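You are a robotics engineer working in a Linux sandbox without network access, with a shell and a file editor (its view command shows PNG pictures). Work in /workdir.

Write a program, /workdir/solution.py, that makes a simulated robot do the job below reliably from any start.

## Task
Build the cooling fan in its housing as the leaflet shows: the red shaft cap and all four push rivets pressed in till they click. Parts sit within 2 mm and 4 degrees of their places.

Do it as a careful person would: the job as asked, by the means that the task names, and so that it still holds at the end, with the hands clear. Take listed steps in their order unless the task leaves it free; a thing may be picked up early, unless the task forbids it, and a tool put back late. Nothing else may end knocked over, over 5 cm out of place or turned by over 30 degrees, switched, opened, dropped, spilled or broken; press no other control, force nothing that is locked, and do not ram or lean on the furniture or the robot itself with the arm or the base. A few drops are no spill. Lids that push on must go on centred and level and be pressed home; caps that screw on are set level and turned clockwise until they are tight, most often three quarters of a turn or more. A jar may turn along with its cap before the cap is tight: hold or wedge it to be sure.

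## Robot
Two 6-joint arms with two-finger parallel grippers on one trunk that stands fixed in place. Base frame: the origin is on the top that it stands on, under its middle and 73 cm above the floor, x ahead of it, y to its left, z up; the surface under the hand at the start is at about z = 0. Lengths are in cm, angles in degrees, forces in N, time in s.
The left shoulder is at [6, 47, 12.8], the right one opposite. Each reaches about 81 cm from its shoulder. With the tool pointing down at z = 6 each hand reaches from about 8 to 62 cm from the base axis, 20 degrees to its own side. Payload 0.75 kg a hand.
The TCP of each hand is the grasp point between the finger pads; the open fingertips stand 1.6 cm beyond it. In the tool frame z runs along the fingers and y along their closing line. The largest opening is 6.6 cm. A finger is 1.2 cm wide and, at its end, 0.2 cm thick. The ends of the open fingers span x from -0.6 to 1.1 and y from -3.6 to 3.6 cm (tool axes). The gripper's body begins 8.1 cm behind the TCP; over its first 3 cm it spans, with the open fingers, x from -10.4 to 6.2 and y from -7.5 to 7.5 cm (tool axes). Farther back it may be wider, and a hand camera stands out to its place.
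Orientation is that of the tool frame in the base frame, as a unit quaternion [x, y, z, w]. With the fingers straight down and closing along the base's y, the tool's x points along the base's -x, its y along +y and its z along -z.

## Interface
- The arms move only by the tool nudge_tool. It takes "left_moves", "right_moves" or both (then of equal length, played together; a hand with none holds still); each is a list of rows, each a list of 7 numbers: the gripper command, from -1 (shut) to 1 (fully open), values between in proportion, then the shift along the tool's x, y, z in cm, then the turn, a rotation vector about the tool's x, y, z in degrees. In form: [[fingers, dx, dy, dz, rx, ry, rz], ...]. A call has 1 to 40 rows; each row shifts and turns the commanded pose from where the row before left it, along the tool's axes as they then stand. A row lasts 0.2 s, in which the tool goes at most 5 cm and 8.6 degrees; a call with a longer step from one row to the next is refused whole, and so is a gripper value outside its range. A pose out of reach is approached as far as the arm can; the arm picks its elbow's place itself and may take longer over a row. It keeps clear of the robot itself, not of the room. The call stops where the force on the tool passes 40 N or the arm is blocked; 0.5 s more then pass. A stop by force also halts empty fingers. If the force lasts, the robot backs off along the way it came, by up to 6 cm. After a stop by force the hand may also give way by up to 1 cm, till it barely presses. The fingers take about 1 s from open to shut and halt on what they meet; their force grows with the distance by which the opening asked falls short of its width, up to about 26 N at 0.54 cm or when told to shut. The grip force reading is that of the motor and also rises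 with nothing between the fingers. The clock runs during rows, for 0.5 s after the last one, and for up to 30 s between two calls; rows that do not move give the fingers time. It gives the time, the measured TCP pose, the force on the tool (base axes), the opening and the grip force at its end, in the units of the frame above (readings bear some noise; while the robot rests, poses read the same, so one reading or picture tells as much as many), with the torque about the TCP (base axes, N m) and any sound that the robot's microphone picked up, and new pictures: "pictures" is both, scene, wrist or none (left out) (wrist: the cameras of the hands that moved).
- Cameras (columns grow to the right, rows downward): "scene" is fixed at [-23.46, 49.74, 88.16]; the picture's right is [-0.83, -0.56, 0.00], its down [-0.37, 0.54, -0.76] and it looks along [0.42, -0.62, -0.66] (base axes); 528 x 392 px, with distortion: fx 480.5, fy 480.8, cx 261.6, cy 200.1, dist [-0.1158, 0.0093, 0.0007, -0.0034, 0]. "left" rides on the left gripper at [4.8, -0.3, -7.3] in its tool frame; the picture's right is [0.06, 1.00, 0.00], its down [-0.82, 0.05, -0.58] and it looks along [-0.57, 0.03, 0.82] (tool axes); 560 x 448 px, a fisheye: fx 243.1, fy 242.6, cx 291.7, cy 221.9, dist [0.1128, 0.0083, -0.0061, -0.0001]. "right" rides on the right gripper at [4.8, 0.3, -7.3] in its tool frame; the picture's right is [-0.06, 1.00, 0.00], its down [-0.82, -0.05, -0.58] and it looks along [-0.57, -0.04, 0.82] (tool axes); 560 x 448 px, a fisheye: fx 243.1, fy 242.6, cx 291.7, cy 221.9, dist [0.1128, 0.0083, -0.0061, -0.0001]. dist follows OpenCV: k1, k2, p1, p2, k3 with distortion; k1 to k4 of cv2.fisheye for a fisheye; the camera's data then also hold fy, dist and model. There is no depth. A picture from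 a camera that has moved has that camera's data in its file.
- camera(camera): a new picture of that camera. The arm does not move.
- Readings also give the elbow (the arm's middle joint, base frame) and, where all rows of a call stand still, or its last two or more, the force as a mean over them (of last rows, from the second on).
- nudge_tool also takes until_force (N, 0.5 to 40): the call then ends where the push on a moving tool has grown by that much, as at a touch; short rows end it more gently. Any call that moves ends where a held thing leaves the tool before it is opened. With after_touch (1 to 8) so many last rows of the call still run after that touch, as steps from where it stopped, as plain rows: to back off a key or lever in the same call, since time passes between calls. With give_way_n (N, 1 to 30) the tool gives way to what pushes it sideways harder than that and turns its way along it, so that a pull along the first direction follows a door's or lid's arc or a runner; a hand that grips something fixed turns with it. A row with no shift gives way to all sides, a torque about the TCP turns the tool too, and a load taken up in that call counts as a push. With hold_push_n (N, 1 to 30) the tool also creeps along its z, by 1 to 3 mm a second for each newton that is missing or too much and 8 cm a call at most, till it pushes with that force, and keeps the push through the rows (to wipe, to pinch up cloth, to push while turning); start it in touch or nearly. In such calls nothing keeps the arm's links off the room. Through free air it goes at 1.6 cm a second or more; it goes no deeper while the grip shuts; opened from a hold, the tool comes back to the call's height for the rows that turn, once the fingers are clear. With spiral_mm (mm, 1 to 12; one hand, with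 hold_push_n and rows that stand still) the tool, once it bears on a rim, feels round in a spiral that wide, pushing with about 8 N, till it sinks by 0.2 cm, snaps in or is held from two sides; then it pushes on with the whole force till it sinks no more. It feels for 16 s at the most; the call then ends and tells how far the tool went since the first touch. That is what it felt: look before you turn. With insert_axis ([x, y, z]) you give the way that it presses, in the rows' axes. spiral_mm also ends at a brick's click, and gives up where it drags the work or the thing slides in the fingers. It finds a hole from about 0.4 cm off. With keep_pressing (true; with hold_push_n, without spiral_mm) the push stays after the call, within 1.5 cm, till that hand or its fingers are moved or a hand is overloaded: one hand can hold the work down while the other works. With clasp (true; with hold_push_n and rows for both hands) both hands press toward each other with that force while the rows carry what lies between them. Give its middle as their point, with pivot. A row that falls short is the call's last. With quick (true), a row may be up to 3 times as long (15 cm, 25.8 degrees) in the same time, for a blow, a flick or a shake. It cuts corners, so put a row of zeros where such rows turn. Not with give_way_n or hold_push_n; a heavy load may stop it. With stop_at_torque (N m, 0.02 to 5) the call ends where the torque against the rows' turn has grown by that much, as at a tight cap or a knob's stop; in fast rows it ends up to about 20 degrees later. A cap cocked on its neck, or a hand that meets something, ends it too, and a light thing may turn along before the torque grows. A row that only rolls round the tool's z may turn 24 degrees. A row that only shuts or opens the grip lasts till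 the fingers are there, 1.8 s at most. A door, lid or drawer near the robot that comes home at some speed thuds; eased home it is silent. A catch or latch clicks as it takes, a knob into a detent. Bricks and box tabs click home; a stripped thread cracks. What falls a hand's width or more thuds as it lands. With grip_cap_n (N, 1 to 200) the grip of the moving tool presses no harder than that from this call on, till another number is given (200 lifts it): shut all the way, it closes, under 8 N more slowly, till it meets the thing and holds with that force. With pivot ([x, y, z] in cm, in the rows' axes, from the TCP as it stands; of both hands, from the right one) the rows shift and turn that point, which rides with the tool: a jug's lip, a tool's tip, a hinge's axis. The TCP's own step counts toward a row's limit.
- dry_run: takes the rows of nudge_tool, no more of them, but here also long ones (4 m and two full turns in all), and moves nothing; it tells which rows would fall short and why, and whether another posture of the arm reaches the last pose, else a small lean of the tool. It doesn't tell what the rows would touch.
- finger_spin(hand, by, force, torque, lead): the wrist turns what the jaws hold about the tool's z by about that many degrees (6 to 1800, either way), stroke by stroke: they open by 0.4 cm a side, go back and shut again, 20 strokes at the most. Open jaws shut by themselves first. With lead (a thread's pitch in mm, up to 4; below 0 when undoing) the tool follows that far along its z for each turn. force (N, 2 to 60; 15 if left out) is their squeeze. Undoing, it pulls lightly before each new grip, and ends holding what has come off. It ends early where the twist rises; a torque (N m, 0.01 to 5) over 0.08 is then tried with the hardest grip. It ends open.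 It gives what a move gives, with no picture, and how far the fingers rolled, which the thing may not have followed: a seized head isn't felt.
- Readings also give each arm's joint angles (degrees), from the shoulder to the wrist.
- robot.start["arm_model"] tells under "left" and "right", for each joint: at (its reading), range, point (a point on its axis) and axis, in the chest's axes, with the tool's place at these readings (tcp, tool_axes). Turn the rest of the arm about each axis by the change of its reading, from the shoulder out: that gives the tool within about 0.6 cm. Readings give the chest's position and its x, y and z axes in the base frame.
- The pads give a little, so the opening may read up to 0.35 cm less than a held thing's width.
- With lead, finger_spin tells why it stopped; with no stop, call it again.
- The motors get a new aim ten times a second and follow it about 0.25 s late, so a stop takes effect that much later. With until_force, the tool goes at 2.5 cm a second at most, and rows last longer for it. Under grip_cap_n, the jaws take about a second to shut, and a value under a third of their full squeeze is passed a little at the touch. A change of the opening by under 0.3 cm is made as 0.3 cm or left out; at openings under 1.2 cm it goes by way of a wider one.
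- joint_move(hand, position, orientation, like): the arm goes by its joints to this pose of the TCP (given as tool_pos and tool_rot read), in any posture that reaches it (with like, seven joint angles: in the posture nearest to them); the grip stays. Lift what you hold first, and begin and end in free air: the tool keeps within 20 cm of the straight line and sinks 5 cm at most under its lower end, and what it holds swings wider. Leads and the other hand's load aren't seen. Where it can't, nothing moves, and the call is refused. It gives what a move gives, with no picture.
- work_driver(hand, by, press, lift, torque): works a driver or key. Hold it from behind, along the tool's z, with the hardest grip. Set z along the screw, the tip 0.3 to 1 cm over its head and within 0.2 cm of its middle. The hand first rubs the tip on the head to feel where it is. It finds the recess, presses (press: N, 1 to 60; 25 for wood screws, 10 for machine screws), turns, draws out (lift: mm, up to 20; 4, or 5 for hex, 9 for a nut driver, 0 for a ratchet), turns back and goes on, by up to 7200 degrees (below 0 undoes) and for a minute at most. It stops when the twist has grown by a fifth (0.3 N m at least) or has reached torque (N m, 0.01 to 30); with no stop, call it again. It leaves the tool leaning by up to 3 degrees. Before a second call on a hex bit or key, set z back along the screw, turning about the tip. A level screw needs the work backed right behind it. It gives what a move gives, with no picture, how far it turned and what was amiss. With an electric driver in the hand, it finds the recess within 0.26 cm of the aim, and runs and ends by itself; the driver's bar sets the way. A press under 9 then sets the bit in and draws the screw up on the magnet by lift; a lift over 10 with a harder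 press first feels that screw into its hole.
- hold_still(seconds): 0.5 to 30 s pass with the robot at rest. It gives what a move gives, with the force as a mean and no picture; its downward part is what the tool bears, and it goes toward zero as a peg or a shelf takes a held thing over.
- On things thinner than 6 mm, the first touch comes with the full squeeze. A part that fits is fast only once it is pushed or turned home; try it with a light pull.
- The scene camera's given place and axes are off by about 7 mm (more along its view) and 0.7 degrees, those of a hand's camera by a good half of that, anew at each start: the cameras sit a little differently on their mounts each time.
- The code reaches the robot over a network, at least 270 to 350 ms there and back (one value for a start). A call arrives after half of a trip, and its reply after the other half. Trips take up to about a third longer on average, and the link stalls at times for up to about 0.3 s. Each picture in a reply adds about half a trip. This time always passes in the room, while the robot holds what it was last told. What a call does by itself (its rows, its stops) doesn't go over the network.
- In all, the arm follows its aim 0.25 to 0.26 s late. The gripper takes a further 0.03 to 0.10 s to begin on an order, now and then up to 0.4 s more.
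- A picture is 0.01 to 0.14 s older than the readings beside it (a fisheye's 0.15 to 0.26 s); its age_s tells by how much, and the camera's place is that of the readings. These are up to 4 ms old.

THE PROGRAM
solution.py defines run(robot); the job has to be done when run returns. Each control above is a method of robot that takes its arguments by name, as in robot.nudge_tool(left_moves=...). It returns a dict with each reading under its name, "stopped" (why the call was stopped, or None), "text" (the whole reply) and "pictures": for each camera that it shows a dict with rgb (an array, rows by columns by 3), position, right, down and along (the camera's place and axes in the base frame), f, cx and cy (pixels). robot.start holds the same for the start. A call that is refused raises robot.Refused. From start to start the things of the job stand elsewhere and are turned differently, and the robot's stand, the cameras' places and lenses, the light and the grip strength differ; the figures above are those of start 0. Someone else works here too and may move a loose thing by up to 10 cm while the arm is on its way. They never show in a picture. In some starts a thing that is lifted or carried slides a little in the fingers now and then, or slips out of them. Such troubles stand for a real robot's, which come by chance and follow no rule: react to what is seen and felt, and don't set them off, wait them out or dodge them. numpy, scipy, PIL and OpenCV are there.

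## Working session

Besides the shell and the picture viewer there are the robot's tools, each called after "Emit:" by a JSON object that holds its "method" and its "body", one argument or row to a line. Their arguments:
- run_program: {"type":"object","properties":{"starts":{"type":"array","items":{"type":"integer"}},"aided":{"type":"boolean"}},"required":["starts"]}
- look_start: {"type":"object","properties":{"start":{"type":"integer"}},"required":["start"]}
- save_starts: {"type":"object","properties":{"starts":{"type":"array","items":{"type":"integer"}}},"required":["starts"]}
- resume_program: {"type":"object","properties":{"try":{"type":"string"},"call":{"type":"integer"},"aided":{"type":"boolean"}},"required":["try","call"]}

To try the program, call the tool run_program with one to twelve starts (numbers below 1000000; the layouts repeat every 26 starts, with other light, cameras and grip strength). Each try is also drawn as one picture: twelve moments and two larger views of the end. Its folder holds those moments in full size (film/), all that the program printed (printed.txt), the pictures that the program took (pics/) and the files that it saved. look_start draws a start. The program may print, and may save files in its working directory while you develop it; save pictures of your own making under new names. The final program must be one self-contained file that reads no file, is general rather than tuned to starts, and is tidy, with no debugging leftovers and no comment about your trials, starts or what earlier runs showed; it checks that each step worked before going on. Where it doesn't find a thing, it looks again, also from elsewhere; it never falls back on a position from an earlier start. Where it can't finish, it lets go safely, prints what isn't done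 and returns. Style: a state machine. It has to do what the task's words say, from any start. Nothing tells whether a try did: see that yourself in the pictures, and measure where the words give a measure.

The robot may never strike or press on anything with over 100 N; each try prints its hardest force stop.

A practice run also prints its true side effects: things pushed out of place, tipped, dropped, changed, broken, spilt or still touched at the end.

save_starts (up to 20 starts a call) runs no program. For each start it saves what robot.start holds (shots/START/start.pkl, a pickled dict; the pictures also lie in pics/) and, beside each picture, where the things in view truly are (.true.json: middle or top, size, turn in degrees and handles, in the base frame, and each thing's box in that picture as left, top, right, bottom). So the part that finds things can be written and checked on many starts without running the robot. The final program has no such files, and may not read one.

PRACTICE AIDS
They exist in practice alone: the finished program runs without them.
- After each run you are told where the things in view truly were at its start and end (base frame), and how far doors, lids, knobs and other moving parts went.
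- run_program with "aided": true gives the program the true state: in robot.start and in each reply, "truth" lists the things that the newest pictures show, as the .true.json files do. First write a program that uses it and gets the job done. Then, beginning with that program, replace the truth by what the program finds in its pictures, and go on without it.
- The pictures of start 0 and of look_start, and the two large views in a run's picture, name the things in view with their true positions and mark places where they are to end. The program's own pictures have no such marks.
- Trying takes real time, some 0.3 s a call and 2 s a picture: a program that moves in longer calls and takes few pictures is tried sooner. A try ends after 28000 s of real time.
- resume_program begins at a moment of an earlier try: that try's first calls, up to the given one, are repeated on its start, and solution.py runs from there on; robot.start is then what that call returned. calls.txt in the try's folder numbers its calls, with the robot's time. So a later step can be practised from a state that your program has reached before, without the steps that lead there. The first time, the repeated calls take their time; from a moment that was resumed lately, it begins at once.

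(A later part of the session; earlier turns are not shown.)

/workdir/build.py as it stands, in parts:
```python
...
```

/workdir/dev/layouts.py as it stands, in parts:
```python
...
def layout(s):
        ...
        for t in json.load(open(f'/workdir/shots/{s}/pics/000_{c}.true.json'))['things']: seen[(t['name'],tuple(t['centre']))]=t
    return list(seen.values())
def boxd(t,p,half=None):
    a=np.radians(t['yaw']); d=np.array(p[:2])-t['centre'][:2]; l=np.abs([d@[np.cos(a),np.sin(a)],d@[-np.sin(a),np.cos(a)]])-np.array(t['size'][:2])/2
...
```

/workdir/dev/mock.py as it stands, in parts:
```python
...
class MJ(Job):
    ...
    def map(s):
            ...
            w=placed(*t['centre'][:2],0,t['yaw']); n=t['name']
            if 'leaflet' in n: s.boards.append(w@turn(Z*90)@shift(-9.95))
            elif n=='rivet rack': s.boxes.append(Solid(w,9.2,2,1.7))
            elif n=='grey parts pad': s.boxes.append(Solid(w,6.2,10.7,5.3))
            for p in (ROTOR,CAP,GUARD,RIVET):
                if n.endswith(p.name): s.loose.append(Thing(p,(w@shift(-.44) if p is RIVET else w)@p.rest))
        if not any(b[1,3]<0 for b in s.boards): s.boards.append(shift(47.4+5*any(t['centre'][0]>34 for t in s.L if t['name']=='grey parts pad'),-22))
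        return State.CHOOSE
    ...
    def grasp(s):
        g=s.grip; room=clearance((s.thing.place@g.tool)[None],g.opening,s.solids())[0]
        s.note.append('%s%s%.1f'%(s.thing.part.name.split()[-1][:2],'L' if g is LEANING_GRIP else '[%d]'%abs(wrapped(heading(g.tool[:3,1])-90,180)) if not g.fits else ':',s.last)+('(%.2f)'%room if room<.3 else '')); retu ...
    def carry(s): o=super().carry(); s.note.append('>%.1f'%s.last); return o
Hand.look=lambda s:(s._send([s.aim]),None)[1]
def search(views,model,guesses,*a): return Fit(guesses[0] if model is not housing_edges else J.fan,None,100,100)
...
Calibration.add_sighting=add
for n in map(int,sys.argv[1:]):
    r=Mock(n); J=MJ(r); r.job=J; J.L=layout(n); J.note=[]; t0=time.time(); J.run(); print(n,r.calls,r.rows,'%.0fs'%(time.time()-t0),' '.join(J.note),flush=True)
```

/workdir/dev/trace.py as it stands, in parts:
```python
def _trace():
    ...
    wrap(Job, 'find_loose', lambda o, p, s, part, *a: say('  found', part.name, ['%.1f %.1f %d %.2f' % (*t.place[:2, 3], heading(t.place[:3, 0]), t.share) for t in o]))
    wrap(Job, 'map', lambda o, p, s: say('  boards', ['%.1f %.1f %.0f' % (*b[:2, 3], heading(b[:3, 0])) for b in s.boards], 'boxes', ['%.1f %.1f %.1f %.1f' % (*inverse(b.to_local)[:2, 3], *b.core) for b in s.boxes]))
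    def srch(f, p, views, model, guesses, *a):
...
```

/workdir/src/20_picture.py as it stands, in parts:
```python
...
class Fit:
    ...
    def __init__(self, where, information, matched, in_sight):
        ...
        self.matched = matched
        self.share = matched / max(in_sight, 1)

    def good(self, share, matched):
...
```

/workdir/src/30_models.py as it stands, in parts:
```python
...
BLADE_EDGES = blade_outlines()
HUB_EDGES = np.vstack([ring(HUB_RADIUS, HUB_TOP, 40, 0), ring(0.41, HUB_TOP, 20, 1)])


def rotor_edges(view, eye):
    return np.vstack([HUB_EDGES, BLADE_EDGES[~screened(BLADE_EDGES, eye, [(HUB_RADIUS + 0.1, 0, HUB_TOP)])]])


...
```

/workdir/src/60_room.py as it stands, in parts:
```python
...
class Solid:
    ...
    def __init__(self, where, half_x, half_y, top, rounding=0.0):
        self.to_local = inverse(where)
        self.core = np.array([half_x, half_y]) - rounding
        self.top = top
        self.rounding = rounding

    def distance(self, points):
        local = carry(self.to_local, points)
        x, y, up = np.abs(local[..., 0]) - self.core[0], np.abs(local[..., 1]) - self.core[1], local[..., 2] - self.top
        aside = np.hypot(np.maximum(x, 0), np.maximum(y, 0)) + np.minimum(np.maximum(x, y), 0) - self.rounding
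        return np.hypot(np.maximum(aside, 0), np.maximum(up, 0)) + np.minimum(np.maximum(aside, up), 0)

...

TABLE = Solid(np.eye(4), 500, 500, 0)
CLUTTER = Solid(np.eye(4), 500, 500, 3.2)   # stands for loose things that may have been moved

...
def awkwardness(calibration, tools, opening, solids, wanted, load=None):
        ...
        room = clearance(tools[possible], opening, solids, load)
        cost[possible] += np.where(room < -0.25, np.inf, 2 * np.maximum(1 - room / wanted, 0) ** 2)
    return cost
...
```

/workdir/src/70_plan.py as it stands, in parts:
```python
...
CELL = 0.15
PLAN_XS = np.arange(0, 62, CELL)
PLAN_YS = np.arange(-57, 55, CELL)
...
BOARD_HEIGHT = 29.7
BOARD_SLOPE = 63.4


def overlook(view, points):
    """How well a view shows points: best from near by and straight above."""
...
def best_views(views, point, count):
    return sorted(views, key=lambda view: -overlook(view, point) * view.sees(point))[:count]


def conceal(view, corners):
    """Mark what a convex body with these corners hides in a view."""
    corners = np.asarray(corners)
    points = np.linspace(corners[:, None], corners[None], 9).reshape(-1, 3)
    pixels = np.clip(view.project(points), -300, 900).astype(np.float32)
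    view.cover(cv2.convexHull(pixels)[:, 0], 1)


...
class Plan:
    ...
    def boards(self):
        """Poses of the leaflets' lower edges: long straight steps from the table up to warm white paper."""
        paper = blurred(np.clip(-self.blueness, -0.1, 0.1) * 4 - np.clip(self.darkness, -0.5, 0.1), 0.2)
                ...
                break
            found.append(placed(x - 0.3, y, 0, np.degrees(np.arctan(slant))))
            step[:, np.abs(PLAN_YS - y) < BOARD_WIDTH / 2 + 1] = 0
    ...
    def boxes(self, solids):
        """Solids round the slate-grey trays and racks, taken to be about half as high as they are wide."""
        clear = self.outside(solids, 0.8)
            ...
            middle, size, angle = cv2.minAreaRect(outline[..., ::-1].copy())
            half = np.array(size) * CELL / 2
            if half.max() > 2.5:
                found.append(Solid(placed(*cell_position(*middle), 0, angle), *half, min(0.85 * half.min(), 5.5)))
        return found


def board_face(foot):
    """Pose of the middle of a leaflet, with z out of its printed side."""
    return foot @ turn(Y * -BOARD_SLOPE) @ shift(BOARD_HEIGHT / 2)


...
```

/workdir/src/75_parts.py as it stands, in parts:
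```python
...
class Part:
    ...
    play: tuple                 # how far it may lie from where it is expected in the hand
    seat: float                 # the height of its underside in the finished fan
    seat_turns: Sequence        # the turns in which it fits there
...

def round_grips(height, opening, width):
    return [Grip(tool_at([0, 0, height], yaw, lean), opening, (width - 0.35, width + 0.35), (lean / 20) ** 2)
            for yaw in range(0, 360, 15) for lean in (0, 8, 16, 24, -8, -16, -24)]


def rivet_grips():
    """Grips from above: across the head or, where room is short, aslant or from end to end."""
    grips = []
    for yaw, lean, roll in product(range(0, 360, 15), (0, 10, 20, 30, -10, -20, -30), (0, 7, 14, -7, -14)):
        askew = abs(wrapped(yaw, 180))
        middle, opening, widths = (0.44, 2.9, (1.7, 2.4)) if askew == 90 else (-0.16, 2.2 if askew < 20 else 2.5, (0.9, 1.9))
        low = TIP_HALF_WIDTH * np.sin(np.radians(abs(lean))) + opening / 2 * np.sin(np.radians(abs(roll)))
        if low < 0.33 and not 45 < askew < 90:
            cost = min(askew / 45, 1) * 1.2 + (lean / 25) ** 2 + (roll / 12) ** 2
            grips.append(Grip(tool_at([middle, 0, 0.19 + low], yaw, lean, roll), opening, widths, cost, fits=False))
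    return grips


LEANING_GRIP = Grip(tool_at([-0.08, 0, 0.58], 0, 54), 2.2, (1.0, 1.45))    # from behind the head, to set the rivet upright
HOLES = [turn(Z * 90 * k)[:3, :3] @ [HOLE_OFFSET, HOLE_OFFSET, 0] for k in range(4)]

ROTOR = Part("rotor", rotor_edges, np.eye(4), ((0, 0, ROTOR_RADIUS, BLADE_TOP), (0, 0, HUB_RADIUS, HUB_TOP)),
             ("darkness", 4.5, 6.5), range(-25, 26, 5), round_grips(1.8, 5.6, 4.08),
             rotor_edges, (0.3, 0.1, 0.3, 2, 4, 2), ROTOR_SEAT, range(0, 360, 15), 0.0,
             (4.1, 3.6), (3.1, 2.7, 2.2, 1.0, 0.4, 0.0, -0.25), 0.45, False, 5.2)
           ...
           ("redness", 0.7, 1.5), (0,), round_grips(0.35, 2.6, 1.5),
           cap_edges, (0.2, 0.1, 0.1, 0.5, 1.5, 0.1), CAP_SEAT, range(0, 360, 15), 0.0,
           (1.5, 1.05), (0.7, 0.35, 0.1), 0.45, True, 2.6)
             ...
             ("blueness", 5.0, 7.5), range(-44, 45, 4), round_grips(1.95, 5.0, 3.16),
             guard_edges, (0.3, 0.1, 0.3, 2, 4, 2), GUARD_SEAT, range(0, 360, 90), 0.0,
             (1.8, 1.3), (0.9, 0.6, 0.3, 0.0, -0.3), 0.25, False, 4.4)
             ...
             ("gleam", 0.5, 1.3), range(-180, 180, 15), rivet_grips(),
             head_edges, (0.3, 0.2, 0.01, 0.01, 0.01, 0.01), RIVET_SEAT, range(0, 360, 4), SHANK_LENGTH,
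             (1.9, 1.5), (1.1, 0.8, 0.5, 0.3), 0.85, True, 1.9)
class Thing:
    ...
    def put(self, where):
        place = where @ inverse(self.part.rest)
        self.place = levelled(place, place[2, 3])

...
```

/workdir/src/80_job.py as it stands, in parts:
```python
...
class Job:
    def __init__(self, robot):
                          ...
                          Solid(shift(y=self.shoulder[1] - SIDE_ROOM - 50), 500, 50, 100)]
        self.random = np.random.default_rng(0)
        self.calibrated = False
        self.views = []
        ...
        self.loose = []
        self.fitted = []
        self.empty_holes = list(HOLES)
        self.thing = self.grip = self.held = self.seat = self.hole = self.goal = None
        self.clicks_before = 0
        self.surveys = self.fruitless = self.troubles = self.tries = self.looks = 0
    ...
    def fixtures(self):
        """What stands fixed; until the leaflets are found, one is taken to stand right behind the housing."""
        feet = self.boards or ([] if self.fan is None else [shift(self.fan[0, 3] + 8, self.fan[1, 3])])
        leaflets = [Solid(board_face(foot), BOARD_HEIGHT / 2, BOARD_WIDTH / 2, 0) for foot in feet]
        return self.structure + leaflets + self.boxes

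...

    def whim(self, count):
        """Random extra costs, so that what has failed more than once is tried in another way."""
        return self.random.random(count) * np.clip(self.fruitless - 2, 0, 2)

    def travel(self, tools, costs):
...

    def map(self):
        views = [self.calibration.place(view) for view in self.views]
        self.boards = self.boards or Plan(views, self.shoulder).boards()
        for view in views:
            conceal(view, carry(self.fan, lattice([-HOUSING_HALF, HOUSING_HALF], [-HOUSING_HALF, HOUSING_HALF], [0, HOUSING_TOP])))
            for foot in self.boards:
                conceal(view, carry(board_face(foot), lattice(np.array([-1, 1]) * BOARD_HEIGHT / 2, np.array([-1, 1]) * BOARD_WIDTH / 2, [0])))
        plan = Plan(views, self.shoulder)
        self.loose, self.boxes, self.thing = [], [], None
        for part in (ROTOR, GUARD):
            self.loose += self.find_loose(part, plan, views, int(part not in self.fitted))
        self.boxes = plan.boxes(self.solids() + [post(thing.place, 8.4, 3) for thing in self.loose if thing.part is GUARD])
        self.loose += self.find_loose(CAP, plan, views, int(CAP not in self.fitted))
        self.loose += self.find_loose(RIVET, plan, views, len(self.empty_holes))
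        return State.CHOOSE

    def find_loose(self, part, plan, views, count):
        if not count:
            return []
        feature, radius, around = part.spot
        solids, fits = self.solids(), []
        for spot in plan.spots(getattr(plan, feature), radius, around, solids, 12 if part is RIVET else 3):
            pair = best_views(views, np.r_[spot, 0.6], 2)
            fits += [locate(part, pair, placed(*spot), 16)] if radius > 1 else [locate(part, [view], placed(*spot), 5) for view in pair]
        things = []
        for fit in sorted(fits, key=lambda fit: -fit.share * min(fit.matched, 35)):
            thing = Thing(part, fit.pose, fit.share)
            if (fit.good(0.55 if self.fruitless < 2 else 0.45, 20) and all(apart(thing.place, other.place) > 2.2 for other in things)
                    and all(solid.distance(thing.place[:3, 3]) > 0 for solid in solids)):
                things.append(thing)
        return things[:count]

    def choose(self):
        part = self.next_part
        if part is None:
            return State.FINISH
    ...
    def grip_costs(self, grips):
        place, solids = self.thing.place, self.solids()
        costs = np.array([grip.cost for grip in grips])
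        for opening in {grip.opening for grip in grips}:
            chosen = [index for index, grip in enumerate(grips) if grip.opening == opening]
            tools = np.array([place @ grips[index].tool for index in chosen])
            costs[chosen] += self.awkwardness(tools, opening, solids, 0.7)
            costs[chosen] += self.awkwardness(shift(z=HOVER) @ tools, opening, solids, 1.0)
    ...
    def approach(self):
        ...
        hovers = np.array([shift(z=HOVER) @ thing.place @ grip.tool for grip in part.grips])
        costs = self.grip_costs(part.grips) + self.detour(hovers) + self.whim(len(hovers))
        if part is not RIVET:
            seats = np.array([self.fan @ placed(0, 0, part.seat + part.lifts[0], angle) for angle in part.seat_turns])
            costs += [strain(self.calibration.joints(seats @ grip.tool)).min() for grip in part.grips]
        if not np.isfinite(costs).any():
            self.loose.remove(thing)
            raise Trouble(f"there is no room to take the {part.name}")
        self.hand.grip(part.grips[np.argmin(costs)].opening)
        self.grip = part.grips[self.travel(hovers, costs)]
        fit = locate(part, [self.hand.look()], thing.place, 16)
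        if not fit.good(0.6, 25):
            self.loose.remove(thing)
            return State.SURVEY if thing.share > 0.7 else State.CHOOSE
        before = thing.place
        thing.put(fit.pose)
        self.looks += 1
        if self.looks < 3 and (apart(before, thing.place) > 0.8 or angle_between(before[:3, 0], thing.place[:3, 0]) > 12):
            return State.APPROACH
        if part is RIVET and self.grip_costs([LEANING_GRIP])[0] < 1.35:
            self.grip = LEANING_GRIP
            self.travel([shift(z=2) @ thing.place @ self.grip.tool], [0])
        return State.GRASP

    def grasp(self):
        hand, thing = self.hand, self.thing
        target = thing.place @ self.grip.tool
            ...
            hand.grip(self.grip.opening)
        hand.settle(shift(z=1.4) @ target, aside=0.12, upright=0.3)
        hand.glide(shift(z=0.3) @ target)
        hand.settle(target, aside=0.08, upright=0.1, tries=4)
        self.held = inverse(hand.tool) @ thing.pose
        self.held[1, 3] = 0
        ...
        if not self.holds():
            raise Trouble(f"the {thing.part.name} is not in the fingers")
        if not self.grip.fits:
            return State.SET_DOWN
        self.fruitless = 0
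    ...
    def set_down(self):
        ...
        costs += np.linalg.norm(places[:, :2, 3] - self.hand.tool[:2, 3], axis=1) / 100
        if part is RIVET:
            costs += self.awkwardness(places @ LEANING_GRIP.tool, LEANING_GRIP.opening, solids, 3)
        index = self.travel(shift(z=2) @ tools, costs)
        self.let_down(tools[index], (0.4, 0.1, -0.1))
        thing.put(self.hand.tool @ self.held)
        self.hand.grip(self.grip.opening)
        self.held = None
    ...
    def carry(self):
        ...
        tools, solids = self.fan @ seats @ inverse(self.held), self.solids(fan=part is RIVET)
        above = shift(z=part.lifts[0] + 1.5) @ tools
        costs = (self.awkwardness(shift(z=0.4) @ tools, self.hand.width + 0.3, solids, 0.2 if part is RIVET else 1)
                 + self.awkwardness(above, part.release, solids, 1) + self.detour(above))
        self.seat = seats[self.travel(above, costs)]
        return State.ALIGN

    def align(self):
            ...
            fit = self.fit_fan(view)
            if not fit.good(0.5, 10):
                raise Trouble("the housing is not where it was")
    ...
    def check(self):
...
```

View /tmp/a.png

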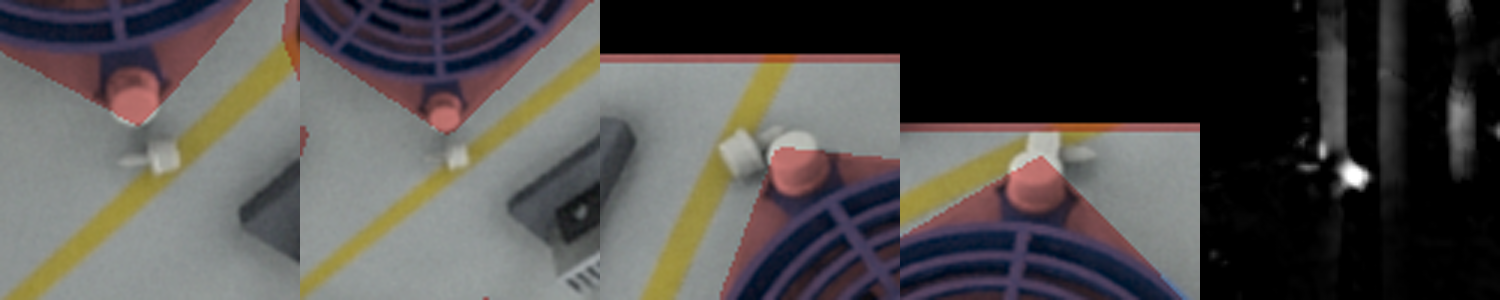

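```bash
cd /workdir && cp -r src /tmp/src_016 && python - <<'E'
import re
def sub(f,a,b,n=1):
    s=open(f).read(); assert s.count(a)>=1,(f,a); assert n==0 or s.count(a)==n,(f,a,s.count(a)); open(f,'w').write(s.replace(a,b))
# ---- parts
f='src/75_parts.py'
s=open(f).read(); a=s.index('def round_grips'); b=s.index('LEANING_GRIP =')
s=s[:a]+'''def round_grips(height, opening, width):
    """Grips across an upright round part; the steeply leaning ones only serve to fetch it from beside the robot."""
    return [Grip(tool_at([0, 0, height + max(abs(lean) - 24, 0) / 150], yaw, lean), opening,
                 (width - 0.35, width + 0.35), (lean / 20) ** 2, fits=abs(lean) <= 24)
            for yaw, lean in product(range(0, 360, 15), (0, 8, 16, 24, 32, 40, 48, -8, -16, -24, -32))]


def rivet_grips():
    """Grips that fetch a rivet out of a narrow place: across its head or its flange, or from end to end."""
    kinds = [(-0.16, 0, 2.2, (-15, 0, 15), 0.0), (-0.16, 0, 2.5, (-30, 30), 0.6), (-0.16, 0, 2.5, (-45, 45), 1.0),
             (0.35, 0, 2.2, (-15, 0, 15), 0.4), *((0.44, y, 2.9, (90,), 1.2 + abs(y)) for y in (0, 0.2, -0.2))]
    grips = []
    for x, y, opening, yaws, cost in kinds:
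        for yaw, back, lean, roll in product(yaws, (0, 180), range(-30, 51, 10), (0, 7, 14, -7, -14)):
            low = TIP_HALF_WIDTH * np.sin(np.radians(abs(lean))) + opening / 2 * np.sin(np.radians(abs(roll)))
            depth = (FLANGE_RADIUS - 0.12 - low) / np.cos(np.radians(lean))
            if depth > (0.28 if yaw == 90 else 0.2):
                tool = tool_at([x, y, FLANGE_RADIUS], yaw + back, lean, roll) @ shift(z=depth)
                grips.append(Grip(tool, opening, (0.25, 2.4), cost + (lean / 25) ** 2 + (roll / 12) ** 2, fits=False))
    return grips


'''+s[b:]
open(f,'w').write(s)
sub(f,"    seat: float     ","    seated_edges: Callable      # and in the fan\n    seat: float     ")
sub(f,"rotor_edges, (0.3, 0.1, 0.3, 2, 4, 2), ROTOR_SEAT","rotor_edges, (0.3, 0.1, 0.3, 2, 4, 2), hub_edges, ROTOR_SEAT")
sub(f,"(0.2, 0.1, 0.1, 0.5, 1.5, 0.1), CAP_SEAT","(0.2, 0.1, 0.1, 0.5, 1.5, 0.1), cap_edges, CAP_SEAT")
sub(f,"(0.3, 0.1, 0.3, 2, 4, 2), GUARD_SEAT","(0.3, 0.1, 0.3, 2, 4, 2), guard_edges, GUARD_SEAT")
sub(f,"0.01, 0.01), RIVET_SEAT","0.01, 0.01), head_edges, RIVET_SEAT")
sub(f,"levelled(place, place[2, 3])","levelled(place, np.clip(place[2, 3], -0.12, 0.12))")
# ---- models
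f='src/30_models.py'
sub(f,'''HUB_EDGES = np.vstack([ring(HUB_RADIUS, HUB_TOP, 40, 0), ring(0.41, HUB_TOP, 20, 1)])
''','''HUB_RIM = ring(HUB_RADIUS, HUB_TOP, 40, 0)
HUB_BORE = ring(0.41, HUB_TOP, 20, 1)
''')
sub(f,"np.vstack([HUB_EDGES, BLADE_EDGES[~screened(BLADE_EDGES, eye, [(HUB_RADIUS + 0.1, 0, HUB_TOP)])]])\n",
"np.vstack([HUB_RIM, HUB_BORE, BLADE_EDGES[~screened(BLADE_EDGES, eye, [(HUB_RADIUS + 0.1, 0, HUB_TOP)])]])\n\n\ndef hub_edges(view, eye):\n    \"\"\"What stands out of the rotor in the dark of the housing.\"\"\"\n    return HUB_RIM\n")
# ---- room
f='src/60_room.py'
sub(f,'''        self.to_local = inverse(where)
''','''        self.where = where
        self.to_local = inverse(where)
''')
sub(f,'''        self.rounding = rounding

''','''        self.rounding = rounding

    def corners(self):
        half_x, half_y = self.core + self.rounding
        return carry(self.where, lattice([-half_x, half_x], [-half_y, half_y], [0, self.top]))

''')
sub(f,"2 * np.maximum(1 - room / wanted, 0) ** 2","4 * np.maximum(1 - room / wanted, 0) ** 3")
sub(f,"TABLE = Solid(np.eye(4), 500, 500, 0)\n","")
# ---- plan
f='src/70_plan.py'
sub(f,"PLAN_XS = np.arange(0, 62, CELL)","PLAN_XS = np.arange(-6, 62, CELL)")
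sub(f,"    return sorted(views, key=lambda view: -overlook(view, point) * view.sees(point))[:count]",
"""    around = point + lattice([-0.9, 0, 0.9], [-0.9, 0, 0.9], [0])
    return sorted(views, key=lambda view: -overlook(view, point) * view.sees(around).mean() ** 8)[:count]""")
sub(f,'''def conceal(view, corners):
    """Mark what a convex body with these corners hides in a view."""
    corners = np.asarray(corners)
    points = np.linspace(corners[:, None], corners[None], 9).reshape(-1, 3)
    pixels = np.clip(view.project(points), -300, 900).astype(np.float32)
    view.cover(cv2.convexHull(pixels)[:, 0], 1)
''','''def conceal(views, solids):
    """Mark what the solids hide in the views."""
    for view, solid in product(views, solids):
        corners = solid.corners()
        points = np.linspace(corners[:, None], corners[None], 9).reshape(-1, 3)
        pixels = np.clip(view.project(points), -300, 900).astype(np.float32)
        view.cover(cv2.convexHull(pixels)[:, 0], 1)
''')
sub(f,'''        """Solids round the slate-grey trays and racks, taken to be about half as high as they are wide."""''','''        """Solids round the slate-grey racks and pads, and round what may stand on the wide ones."""''')
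sub(f,'''            half = np.array(size) * CELL / 2
            if half.max() > 2.5:
                found.append(Solid(placed(*cell_position(*middle), 0, angle), *half, min(0.85 * half.min(), 5.5)))
''','''            where, half = placed(*cell_position(*middle), 0, angle), np.array(size) * CELL / 2
            if half.max() > 2.5:
                found.append(Solid(where, *half - 0.1, SLAB_TOP))
            if half.min() > 3:
                found.append(Solid(where, *half - 1.1, PAD_LOAD_TOP))
''')
sub(f,"BOARD_SLOPE = 63.4\n","BOARD_SLOPE = 63.4\nSLAB_TOP = 1.6\nPAD_LOAD_TOP = 5.4\n")
sub(f,'''def board_face(foot):
    """Pose of the middle of a leaflet, with z out of its printed side."""
    return foot @ turn(Y * -BOARD_SLOPE) @ shift(BOARD_HEIGHT / 2)
''','''def board(foot):
    """A leaflet that leans back from its lower edge."""
    return Solid(foot @ turn(Y * -BOARD_SLOPE) @ shift(BOARD_HEIGHT / 2), BOARD_HEIGHT / 2, BOARD_WIDTH / 2, 0)
''')
sub(f,'''"""Poses of the leaflets' lower edges: long''','''"""The leaflets, by their lower edges: long''')
sub(f,"found.append(placed(x - 0.3, y, 0, np.degrees(np.arctan(slant))))","found.append(board(placed(x - 0.3, y, 0, np.degrees(np.arctan(slant)))))")
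# ---- picture
f='src/20_picture.py'
sub(f,"        self.share = matched / max(in_sight, 1)\n","        self.missed = in_sight - matched\n        self.share = matched / max(in_sight, 1)\n")
# ---- job
f='src/80_job.py'
sub(f,'''        feet = self.boards or ([] if self.fan is None else [shift(self.fan[0, 3] + 8, self.fan[1, 3])])
        leaflets = [Solid(board_face(foot), BOARD_HEIGHT / 2, BOARD_WIDTH / 2, 0) for foot in feet]
''','''        leaflets = self.boards or ([] if self.fan is None else [board(shift(self.fan[0, 3] + 8, self.fan[1, 3]))])
''')
sub(f,"        self.random = np.random.default_rng(0)\n","")
sub(f,"        self.fitted = []\n","        self.fitted = []\n        self.empty_places = []\n        self.failed_grips = []\n")
sub(f,'''    def whim(self, count):
        """Random extra costs, so that what has failed more than once is tried in another way."""
        return self.random.random(count) * np.clip(self.fruitless - 2, 0, 2)
''','''    def distrust(self, tools):
        """Extra costs for grips like those that have failed."""
        return sum(2 * np.exp(-(((tools - failed)[:, :3] * [3, 3, 3, 0.5]) ** 2).sum((1, 2))) for failed in self.failed_grips)
''')
s=open(f).read(); a=s.index('    def map(self):'); b=s.index('    def choose(self):')
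s=s[:a]+'''    def map(self):
        views = [self.calibration.place(view) for view in self.views]
        self.boards = self.boards or Plan(views, self.shoulder).boards()
        height = RIVET_SEAT + HEAD_TOP if GUARD in self.fitted else HOUSING_TOP
        conceal(views, [Solid(self.fan, HOUSING_HALF, HOUSING_HALF, height), *self.boards])
        plan = Plan(views, self.shoulder)
        self.loose, self.boxes, self.thing = [], [], None
        for part in (ROTOR, GUARD):
            self.loose += self.find_loose(part, plan, views)[:1]
        self.boxes = plan.boxes(self.solids() + [post(thing.place, 8.4, 3) for thing in self.loose if thing.part is GUARD])
        conceal(views, [box for box in self.boxes if box.top > SLAB_TOP])
        plan = Plan(views, self.shoulder)
        for part in (CAP, RIVET):
            self.loose += self.find_loose(part, plan, views)
        return State.CHOOSE

    def find_loose(self, part, plan, views):
        """Whatever looks like this part on the table, the likeliest first."""
        if part is not RIVET and part in self.fitted:
            return []
        feature, radius, around = part.spot
        solids, fits = self.solids(), []
        for spot in plan.spots(getattr(plan, feature), radius, around, solids, 12 if part is RIVET else 3):
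            pair = best_views(views, np.r_[spot, 0.6], 2)
            fits += [locate(part, pair, placed(*spot), 16)] if radius > 1 else [locate(part, [view], placed(*spot), 5) for view in pair]
        things = []
        for fit in sorted(fits, key=lambda fit: -fit.share * min(fit.matched, 35)):
            thing = Thing(part, fit.pose, fit.share - 0.2 * sum(apart(fit.pose, place) < 1.5 for place in self.empty_places))
            if (thing.share > (0.55 if self.fruitless < 2 else 0.45) and fit.matched >= 20
                    and all(apart(thing.place, other.place) > 2.2 for other in things)
                    and all(solid.distance(thing.place[:3, 3]) > 0 for solid in solids)):
                things.append(thing)
        return sorted(things, key=lambda thing: -thing.share)

'''+s[b:]
open(f,'w').write(s)
sub(f,'''        costs = np.array([grip.cost for grip in grips])
''','''        costs = np.array([grip.cost for grip in grips]) + self.distrust(np.array([place @ grip.tool for grip in grips]))
''')
sub(f,"self.awkwardness(tools, opening, solids, 0.7)","self.awkwardness(tools, opening, solids, 1.0)")
sub(f," + self.detour(hovers) + self.whim(len(hovers))"," + self.detour(hovers)")
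sub(f,'''            costs += [strain(self.calibration.joints(seats @ grip.tool)).min() for grip in part.grips]
''','''            costs += [strain(self.calibration.joints(seats @ grip.tool)).min() if grip.fits else 0 for grip in part.grips]
''')
sub(f,'''            self.loose.remove(thing)
            raise Trouble(f"there is no room to take the {part.name}")
''','''            print(f"APPROACH: there is no room to take the {part.name}")
            self.loose.remove(thing)
            return State.CHOOSE
''')
sub(f,'''        if not fit.good(0.6, 25):
            self.loose.remove(thing)
''','''        if not fit.good(0.6, 25):
            self.loose.remove(thing)
            self.empty_places.append(thing.place)
            self.failed_grips.append(thing.place @ self.grip.tool)
''')
sub(f,'''        if part is RIVET and self.grip_costs([LEANING_GRIP])[0] < 1.35:
            self.grip = LEANING_GRIP
            self.travel([shift(z=2) @ thing.place @ self.grip.tool], [0])
        return State.GRASP
''','''        if part is RIVET:
            grips = [LEANING_GRIP] if self.grip_costs([LEANING_GRIP])[0] < 1.35 else part.grips
            hovers = np.array([shift(z=2) @ thing.place @ grip.tool for grip in grips])
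            self.grip = grips[self.travel(hovers, self.grip_costs(grips) + self.detour(hovers))]
        return State.GRASP
''')
sub(f,'''        hand.settle(shift(z=1.4) @ target, aside=0.12, upright=0.3)
        hand.glide(shift(z=0.3) @ target)
        hand.settle(target, aside=0.08, upright=0.1, tries=4)
''','''        self.failed_grips.append(target)
        hand.settle(shift(z=1.4) @ target, aside=0.1, upright=0.3)
        for height in (0.8, 0.3):
            hand.glide(shift(z=height) @ target, free=False)
            if carry(hand.tool, TIP)[2] > carry(target, TIP)[2] + height + 0.4:
                raise Trouble(f"the fingers have met something beside the {thing.part.name}")
        hand.settle(target, aside=0.08, upright=0.1, tries=3)
''')
sub(f,'''            raise Trouble(f"the {thing.part.name} is not in the fingers")
''','''            raise Trouble(f"the {thing.part.name} is not in the fingers")
        self.failed_grips.pop()
''')
sub(f,'''        above = shift(z=part.lifts[0] + 1.5) @ tools
        costs = (self.awkwardness(shift(z=0.4) @ tools, self.hand.width + 0.3, solids, 0.2 if part is RIVET else 1)
                 + self.awkwardness(above, part.release, solids, 1) + self.detour(above))
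        self.seat = seats[self.travel(above, costs)]
        return State.ALIGN
''','''        seat_costs = self.awkwardness(shift(z=0.4) @ tools, self.hand.width + 0.3, solids, 0.25 if part is RIVET else 1)
        backs = (4, 2, 0) if part is GUARD else (0,)            # the guard hides the housing unless it is held back
        above = np.array([shift(*Z * (part.lifts[0] + 1.5) - back * unit(tool[:3, 0] * [1, 1, 0])) @ tool
                          for back in backs for tool in tools])
        costs = np.concatenate([seat_costs - back / 4 for back in backs])
        costs += self.awkwardness(above, part.release, solids, 1) + self.detour(above)
        self.seat = seats[self.travel(above, costs) % len(seats)]
        return State.ALIGN
''')
sub(f,'''            if not fit.good(0.5, 10):
                raise Trouble("the housing is not where it was")
''','''            if fit.missed > max(fit.matched, 4):
                raise Trouble("the housing is not where it was")
''')
sub(f,'''        guesses = [seat @ turn(Z * angle) for angle in (part.headings if part is ROTOR else (0,))]
        fit = search([view], part.held_edges, guesses, 6, (0.3, 0.3, 0.3, 2, 2, 5), (3, 2, 2))
        there = fit.good(0.45, 10) and apart(fit.pose, seat) < 0.4
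''','''        fit = search([view], part.seated_edges, [seat], 6, (0.3, 0.3, 0.3, 2, 2, 5), (3, 2, 2))
        there = fit.good(0.45, 10) and apart(fit.pose, seat) < 0.4 and (part.snaps or fit.pose[2, 3] < part.seat + 0.3)
        if part is ROTOR:
            hub = view.indices(view.project(carry(seat, ring(1.5, HUB_TOP, 36, 0)[:, POINT])))
            there = there and np.percentile(view.channels[RED][hub], 90) < 0.08     # it covers the motor's red coils
''')
f='dev/trace.py'
sub(f,"['%.1f %.1f %.0f' % (*b[:2, 3], heading(b[:3, 0])) for b in s.boards]","['%.1f %.1f' % (*b.where[:2, 3],) for b in s.boards]")
f='dev/mock.py'
sub(f,"s.boards.append(w@turn(Z*90)@shift(-9.95))","s.boards.append(board(w@turn(Z*90)@shift(-9.95)))")
sub(f,"s.boxes.append(Solid(w,9.2,2,1.7))","s.boxes.append(Solid(w,9.1,1.9,1.6))")
sub(f,"s.boxes.append(Solid(w,6.2,10.7,5.3))","s.boxes+=[Solid(w,6.4,10.5,1.6),Solid(w,5.4,9.5,5.4)]")
sub(f,"if not any(b[1,3]<0 for b in s.boards): s.boards.append(shift(47.4+5*any(t['centre'][0]>34 for t in s.L if t['name']=='grey parts pad'),-22))","if not any(b.where[1,3]<0 for b in s.boards): s.boards.append(board(shift(47.4+5*any(t['centre'][0]>34 for t in s.L if t['name']=='grey parts pad'),-22)))")
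sub(f,"'[%d]'%abs(wrapped(heading(g.tool[:3,1])-90,180))","'[%d,%.1f,l%d]'%(abs(wrapped(heading(g.tool[:3,1])-90,180)),carry(g.tool,TIP)[0],angle_between(g.tool[:3,2],-Z))")
sub(f,"if room<.3 else","if room<.6 else")
sub(f,"Hand.look=lambda s:(s._send([s.aim]),None)[1]","""class FV:
    channels=np.zeros((4,1,1)); project=lambda s,p:p; indices=lambda s,p:(0,0)
Hand.look=lambda s:(s._send([s.aim]),FV())[1]""")
sub(f,"for n in map(int,sys.argv[1:]):","for n in map(int,sys.argv[1:] if __name__=='__main__' else []):")
f='dev/layouts.py'
sub(f,"    return list(seen.values())\n","""    L=list(seen.values()); g=lambda n:[t for t in L if t['name']==n]
    if not g('rivet rack'):
        p=g('grey parts pad')[0]; L.append(dict(name='rivet rack',centre=[p['centre'][0]-11,p['centre'][1]-23.5,.8],yaw=-90,size=[18,3.6,1.5]))
    return L
""")
E
python - <<'E'
import sys; sys.path.insert(0,'/workdir/dev')
from lib import *
print(len(RIVET.grips),len(CAP.grips))
E
(python dev/mock.py 1 6 11 14 16 > /tmp/m1.txt 2>&1 &  python dev/mock.py 8 19 22 24 0 > /tmp/m2.txt 2>&1; wait); cat /tmp/m1.txt /tmp/m2.txt | grep -v "fan is built"
```

```text
504 264
1 316 1498 3s ro:0.1 >0.1 ca:0.8 >0.2 gu:0.2 >-0.8 ri[0,-0.2,l0]0.0 riL0.5 >1.1 ri[31,-0.2,l12]1.6 riL0.8 >0.4 ri[15,-0.2,l0]0.2 riL0.8 >0.3 ri[45,-0.1,l7]3.9(0.16) riL0.9 >0.3
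6 353 1751 3s ro:0.1 >0.1 ca:0.1 >0.1 gu:0.2 >-0.7 ri[15,-0.1,l10]0.2 riL0.5 >1.0 ri[15,-0.2,l0]0.0 riL0.8 >0.4 ri[90,0.4,l20]1.8 riL0.6 >0.4 ri[15,-0.1,l10]0.2 riL0.9 >0.4
11 293 1331 3s ro:0.2 >0.3 ca:2.7 >0.3 gu:0.8 >-0.5 ri[15,-0.2,l0]0.2 riL0.5 >0.9 ri[15,-0.0,l20]0.7 riL0.8 >0.4 riL1.5 >0.6 ri[15,-0.2,l0]0.1 riL0.6 >0.4
14 314 1512 3s ro:0.4 >0.4 ca:0.5 >0.5 gu:0.7 >-0.3 ri[15,0.3,l7]1.5 riL0.8 >0.8 ri[0,-0.2,l0]0.1 riL0.5 >0.4 ri[15,-0.2,l0]0.0 riL0.8 >0.4 ri[15,-0.2,l0]0.0 riL0.8 >0.3
16 294 1428 3s ro:0.1 >0.1 ca:1.7 >0.2 gu:0.2 >-0.7 ri[15,-0.3,l20]0.6 riL0.6 >1.2 riL1.1(0.56) >0.4 ri[16,-0.2,l12]1.4(0.40) riL0.8 >0.6 ri[90,0.4,l10]3.0(0.32) riL0.6 >0.4
8 313 1408 3s ro:0.3 >0.2 ca:0.4 >0.2 gu:0.5 >-0.4 ri[15,-0.2,l0]0.1 riL0.5 >0.9 ri[15,-0.2,l0]0.2 riL0.8 >0.4 ri[17,-0.2,l21]1.0 riL0.5 >0.7 ri[15,-0.2,l10]0.3 riL0.5 >0.4
19 313 1453 3s ro:0.1 >0.1 ca:0.1 >0.1 gu:0.2 >-0.5 ri[17,-0.2,l21]1.2 riL0.5 >0.5 ri[15,-0.2,l0]0.0 riL0.8 >0.3 ri[90,0.4,l20]2.1 riL0.6 >0.4 ri[44,-0.0,l40]3.8 riL0.5 >0.6
22 312 1446 3s ro:0.4 >0.2 ca:0.4 >0.6 gu:0.4 >-0.2 ri[15,-0.2,l0]0.1 riL0.8 >0.4 ri[13,0.3,l12]1.6(0.45) riL0.5 >0.4 ri[15,-0.2,l0]0.0 riL0.6 >0.5 ri[17,-0.1,l21]1.1 riL0.5 >0.4
24 317 1494 3s ro:0.2 >0.1 ca:0.2 >0.2 gu:0.4 >-0.6 ri[45,-0.2,l10]1.3 riL0.7 >1.7 ri[88,0.4,l12]3.4(0.29) riL0.8 >0.3 ri[15,-0.2,l0]0.1 riL0.8 >0.4 ri[0,-0.2,l7]0.6 riL0.8 >0.3
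0 316 1504 3s ro:0.1 >0.1 ca:1.2 >0.2 gu:0.3 >-0.7 ri[15,-0.2,l0]0.1 riL0.5 >0.4 ri[15,-0.2,l7]0.4 riL0.8 >0.7 ri[0,-0.2,l10]0.2 riL0.8 >0.4 ri[15,-0.2,l0]0.0 riL0.8 >0.6
```

```bash
cd /workdir && python - <<'E'
def sub(f,a,b,n=1):
    s=open(f).read(); assert s.count(a)==n,(f,a,s.count(a)); open(f,'w').write(s.replace(a,b))
f='src/80_job.py'
sub(f,'''        if self.looks < 3 and (apart(before, thing.place) > 0.8 or angle_between(before[:3, 0], thing.place[:3, 0]) > 12):
            return State.APPROACH
        if part is RIVET:
            grips = [LEANING_GRIP] if self.grip_costs([LEANING_GRIP])[0] < 1.35 else part.grips
            hovers = np.array([shift(z=2) @ thing.place @ grip.tool for grip in grips])
            self.grip = grips[self.travel(hovers, self.grip_costs(grips) + self.detour(hovers))]
        return State.GRASP
''','''        if self.looks < 3 and (apart(before, thing.place) > 0.8 or angle_between(before[:3, 0], thing.place[:3, 0]) > 12):
            return State.APPROACH
        if part is RIVET and self.grip_costs([LEANING_GRIP])[0] < 1.35:
            self.grip = LEANING_GRIP
            self.travel([shift(z=2) @ thing.place @ self.grip.tool], [0])
        elif self.looks < 2 and self.grip_costs([self.grip])[0] > 1.2:
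            return State.APPROACH
        return State.GRASP
''')
E
python build.py recorder trace; cat dev/summ.py
```

```text
1782 lines
"""short summary of runs:  summ.py 016"""
import sys,glob,re,collections,numpy as np
for d in sorted(glob.glob(f'/workdir/runs/{sys.argv[1]}_start*'),key=lambda d:int(d.split('start')[-1])):
    L=open(d+'/out.txt').read().split('\n'); st=collections.Counter(l.split()[1] for l in L if re.match(r'\d+ [A-Z]',l)); cur=''; m=collections.defaultdict(list); snaps=[]
    for l in L:
        if re.match(r'\d+ [A-Z]',l): cur=l.split()[1]
        w=l.split()
        if l.startswith('  search') and cur in('APPROACH','CHECK'): m[cur[0].lower()+'_'+w[2][:3]].append(float(w[4]))
        if l.startswith('  fit_fan') and cur=='ALIGN': m['fan'].append(float(w[3])); m['fanN'].append(int(w[2]))
        if l.startswith('  held'): m['held'].append(max(map(float,re.findall(r" ([\d.]+)'",l))))
        if l.startswith('  bear') and 'snap' in l: snaps.append(w[1])
    extra={k:st[k] for k,n in dict(SURVEY=1,CIRCLE=1,ALIGN=7,PUSH_HOME=0,RECOVER=0,LEARN_FINGERS=1).items() if st[k]!=n}
    print(d.split('/')[-1],L[-2][:20],extra,'snap',','.join(snaps),' '.join('%s %.2f'%(k,min(v)) for k,v in sorted(m.items())))
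    for l in L:
        if 'TROUBLE' in l or 'dry_run' in l or 'Error' in l or 'REFUSED' in l: print('    ',l[:230])
```

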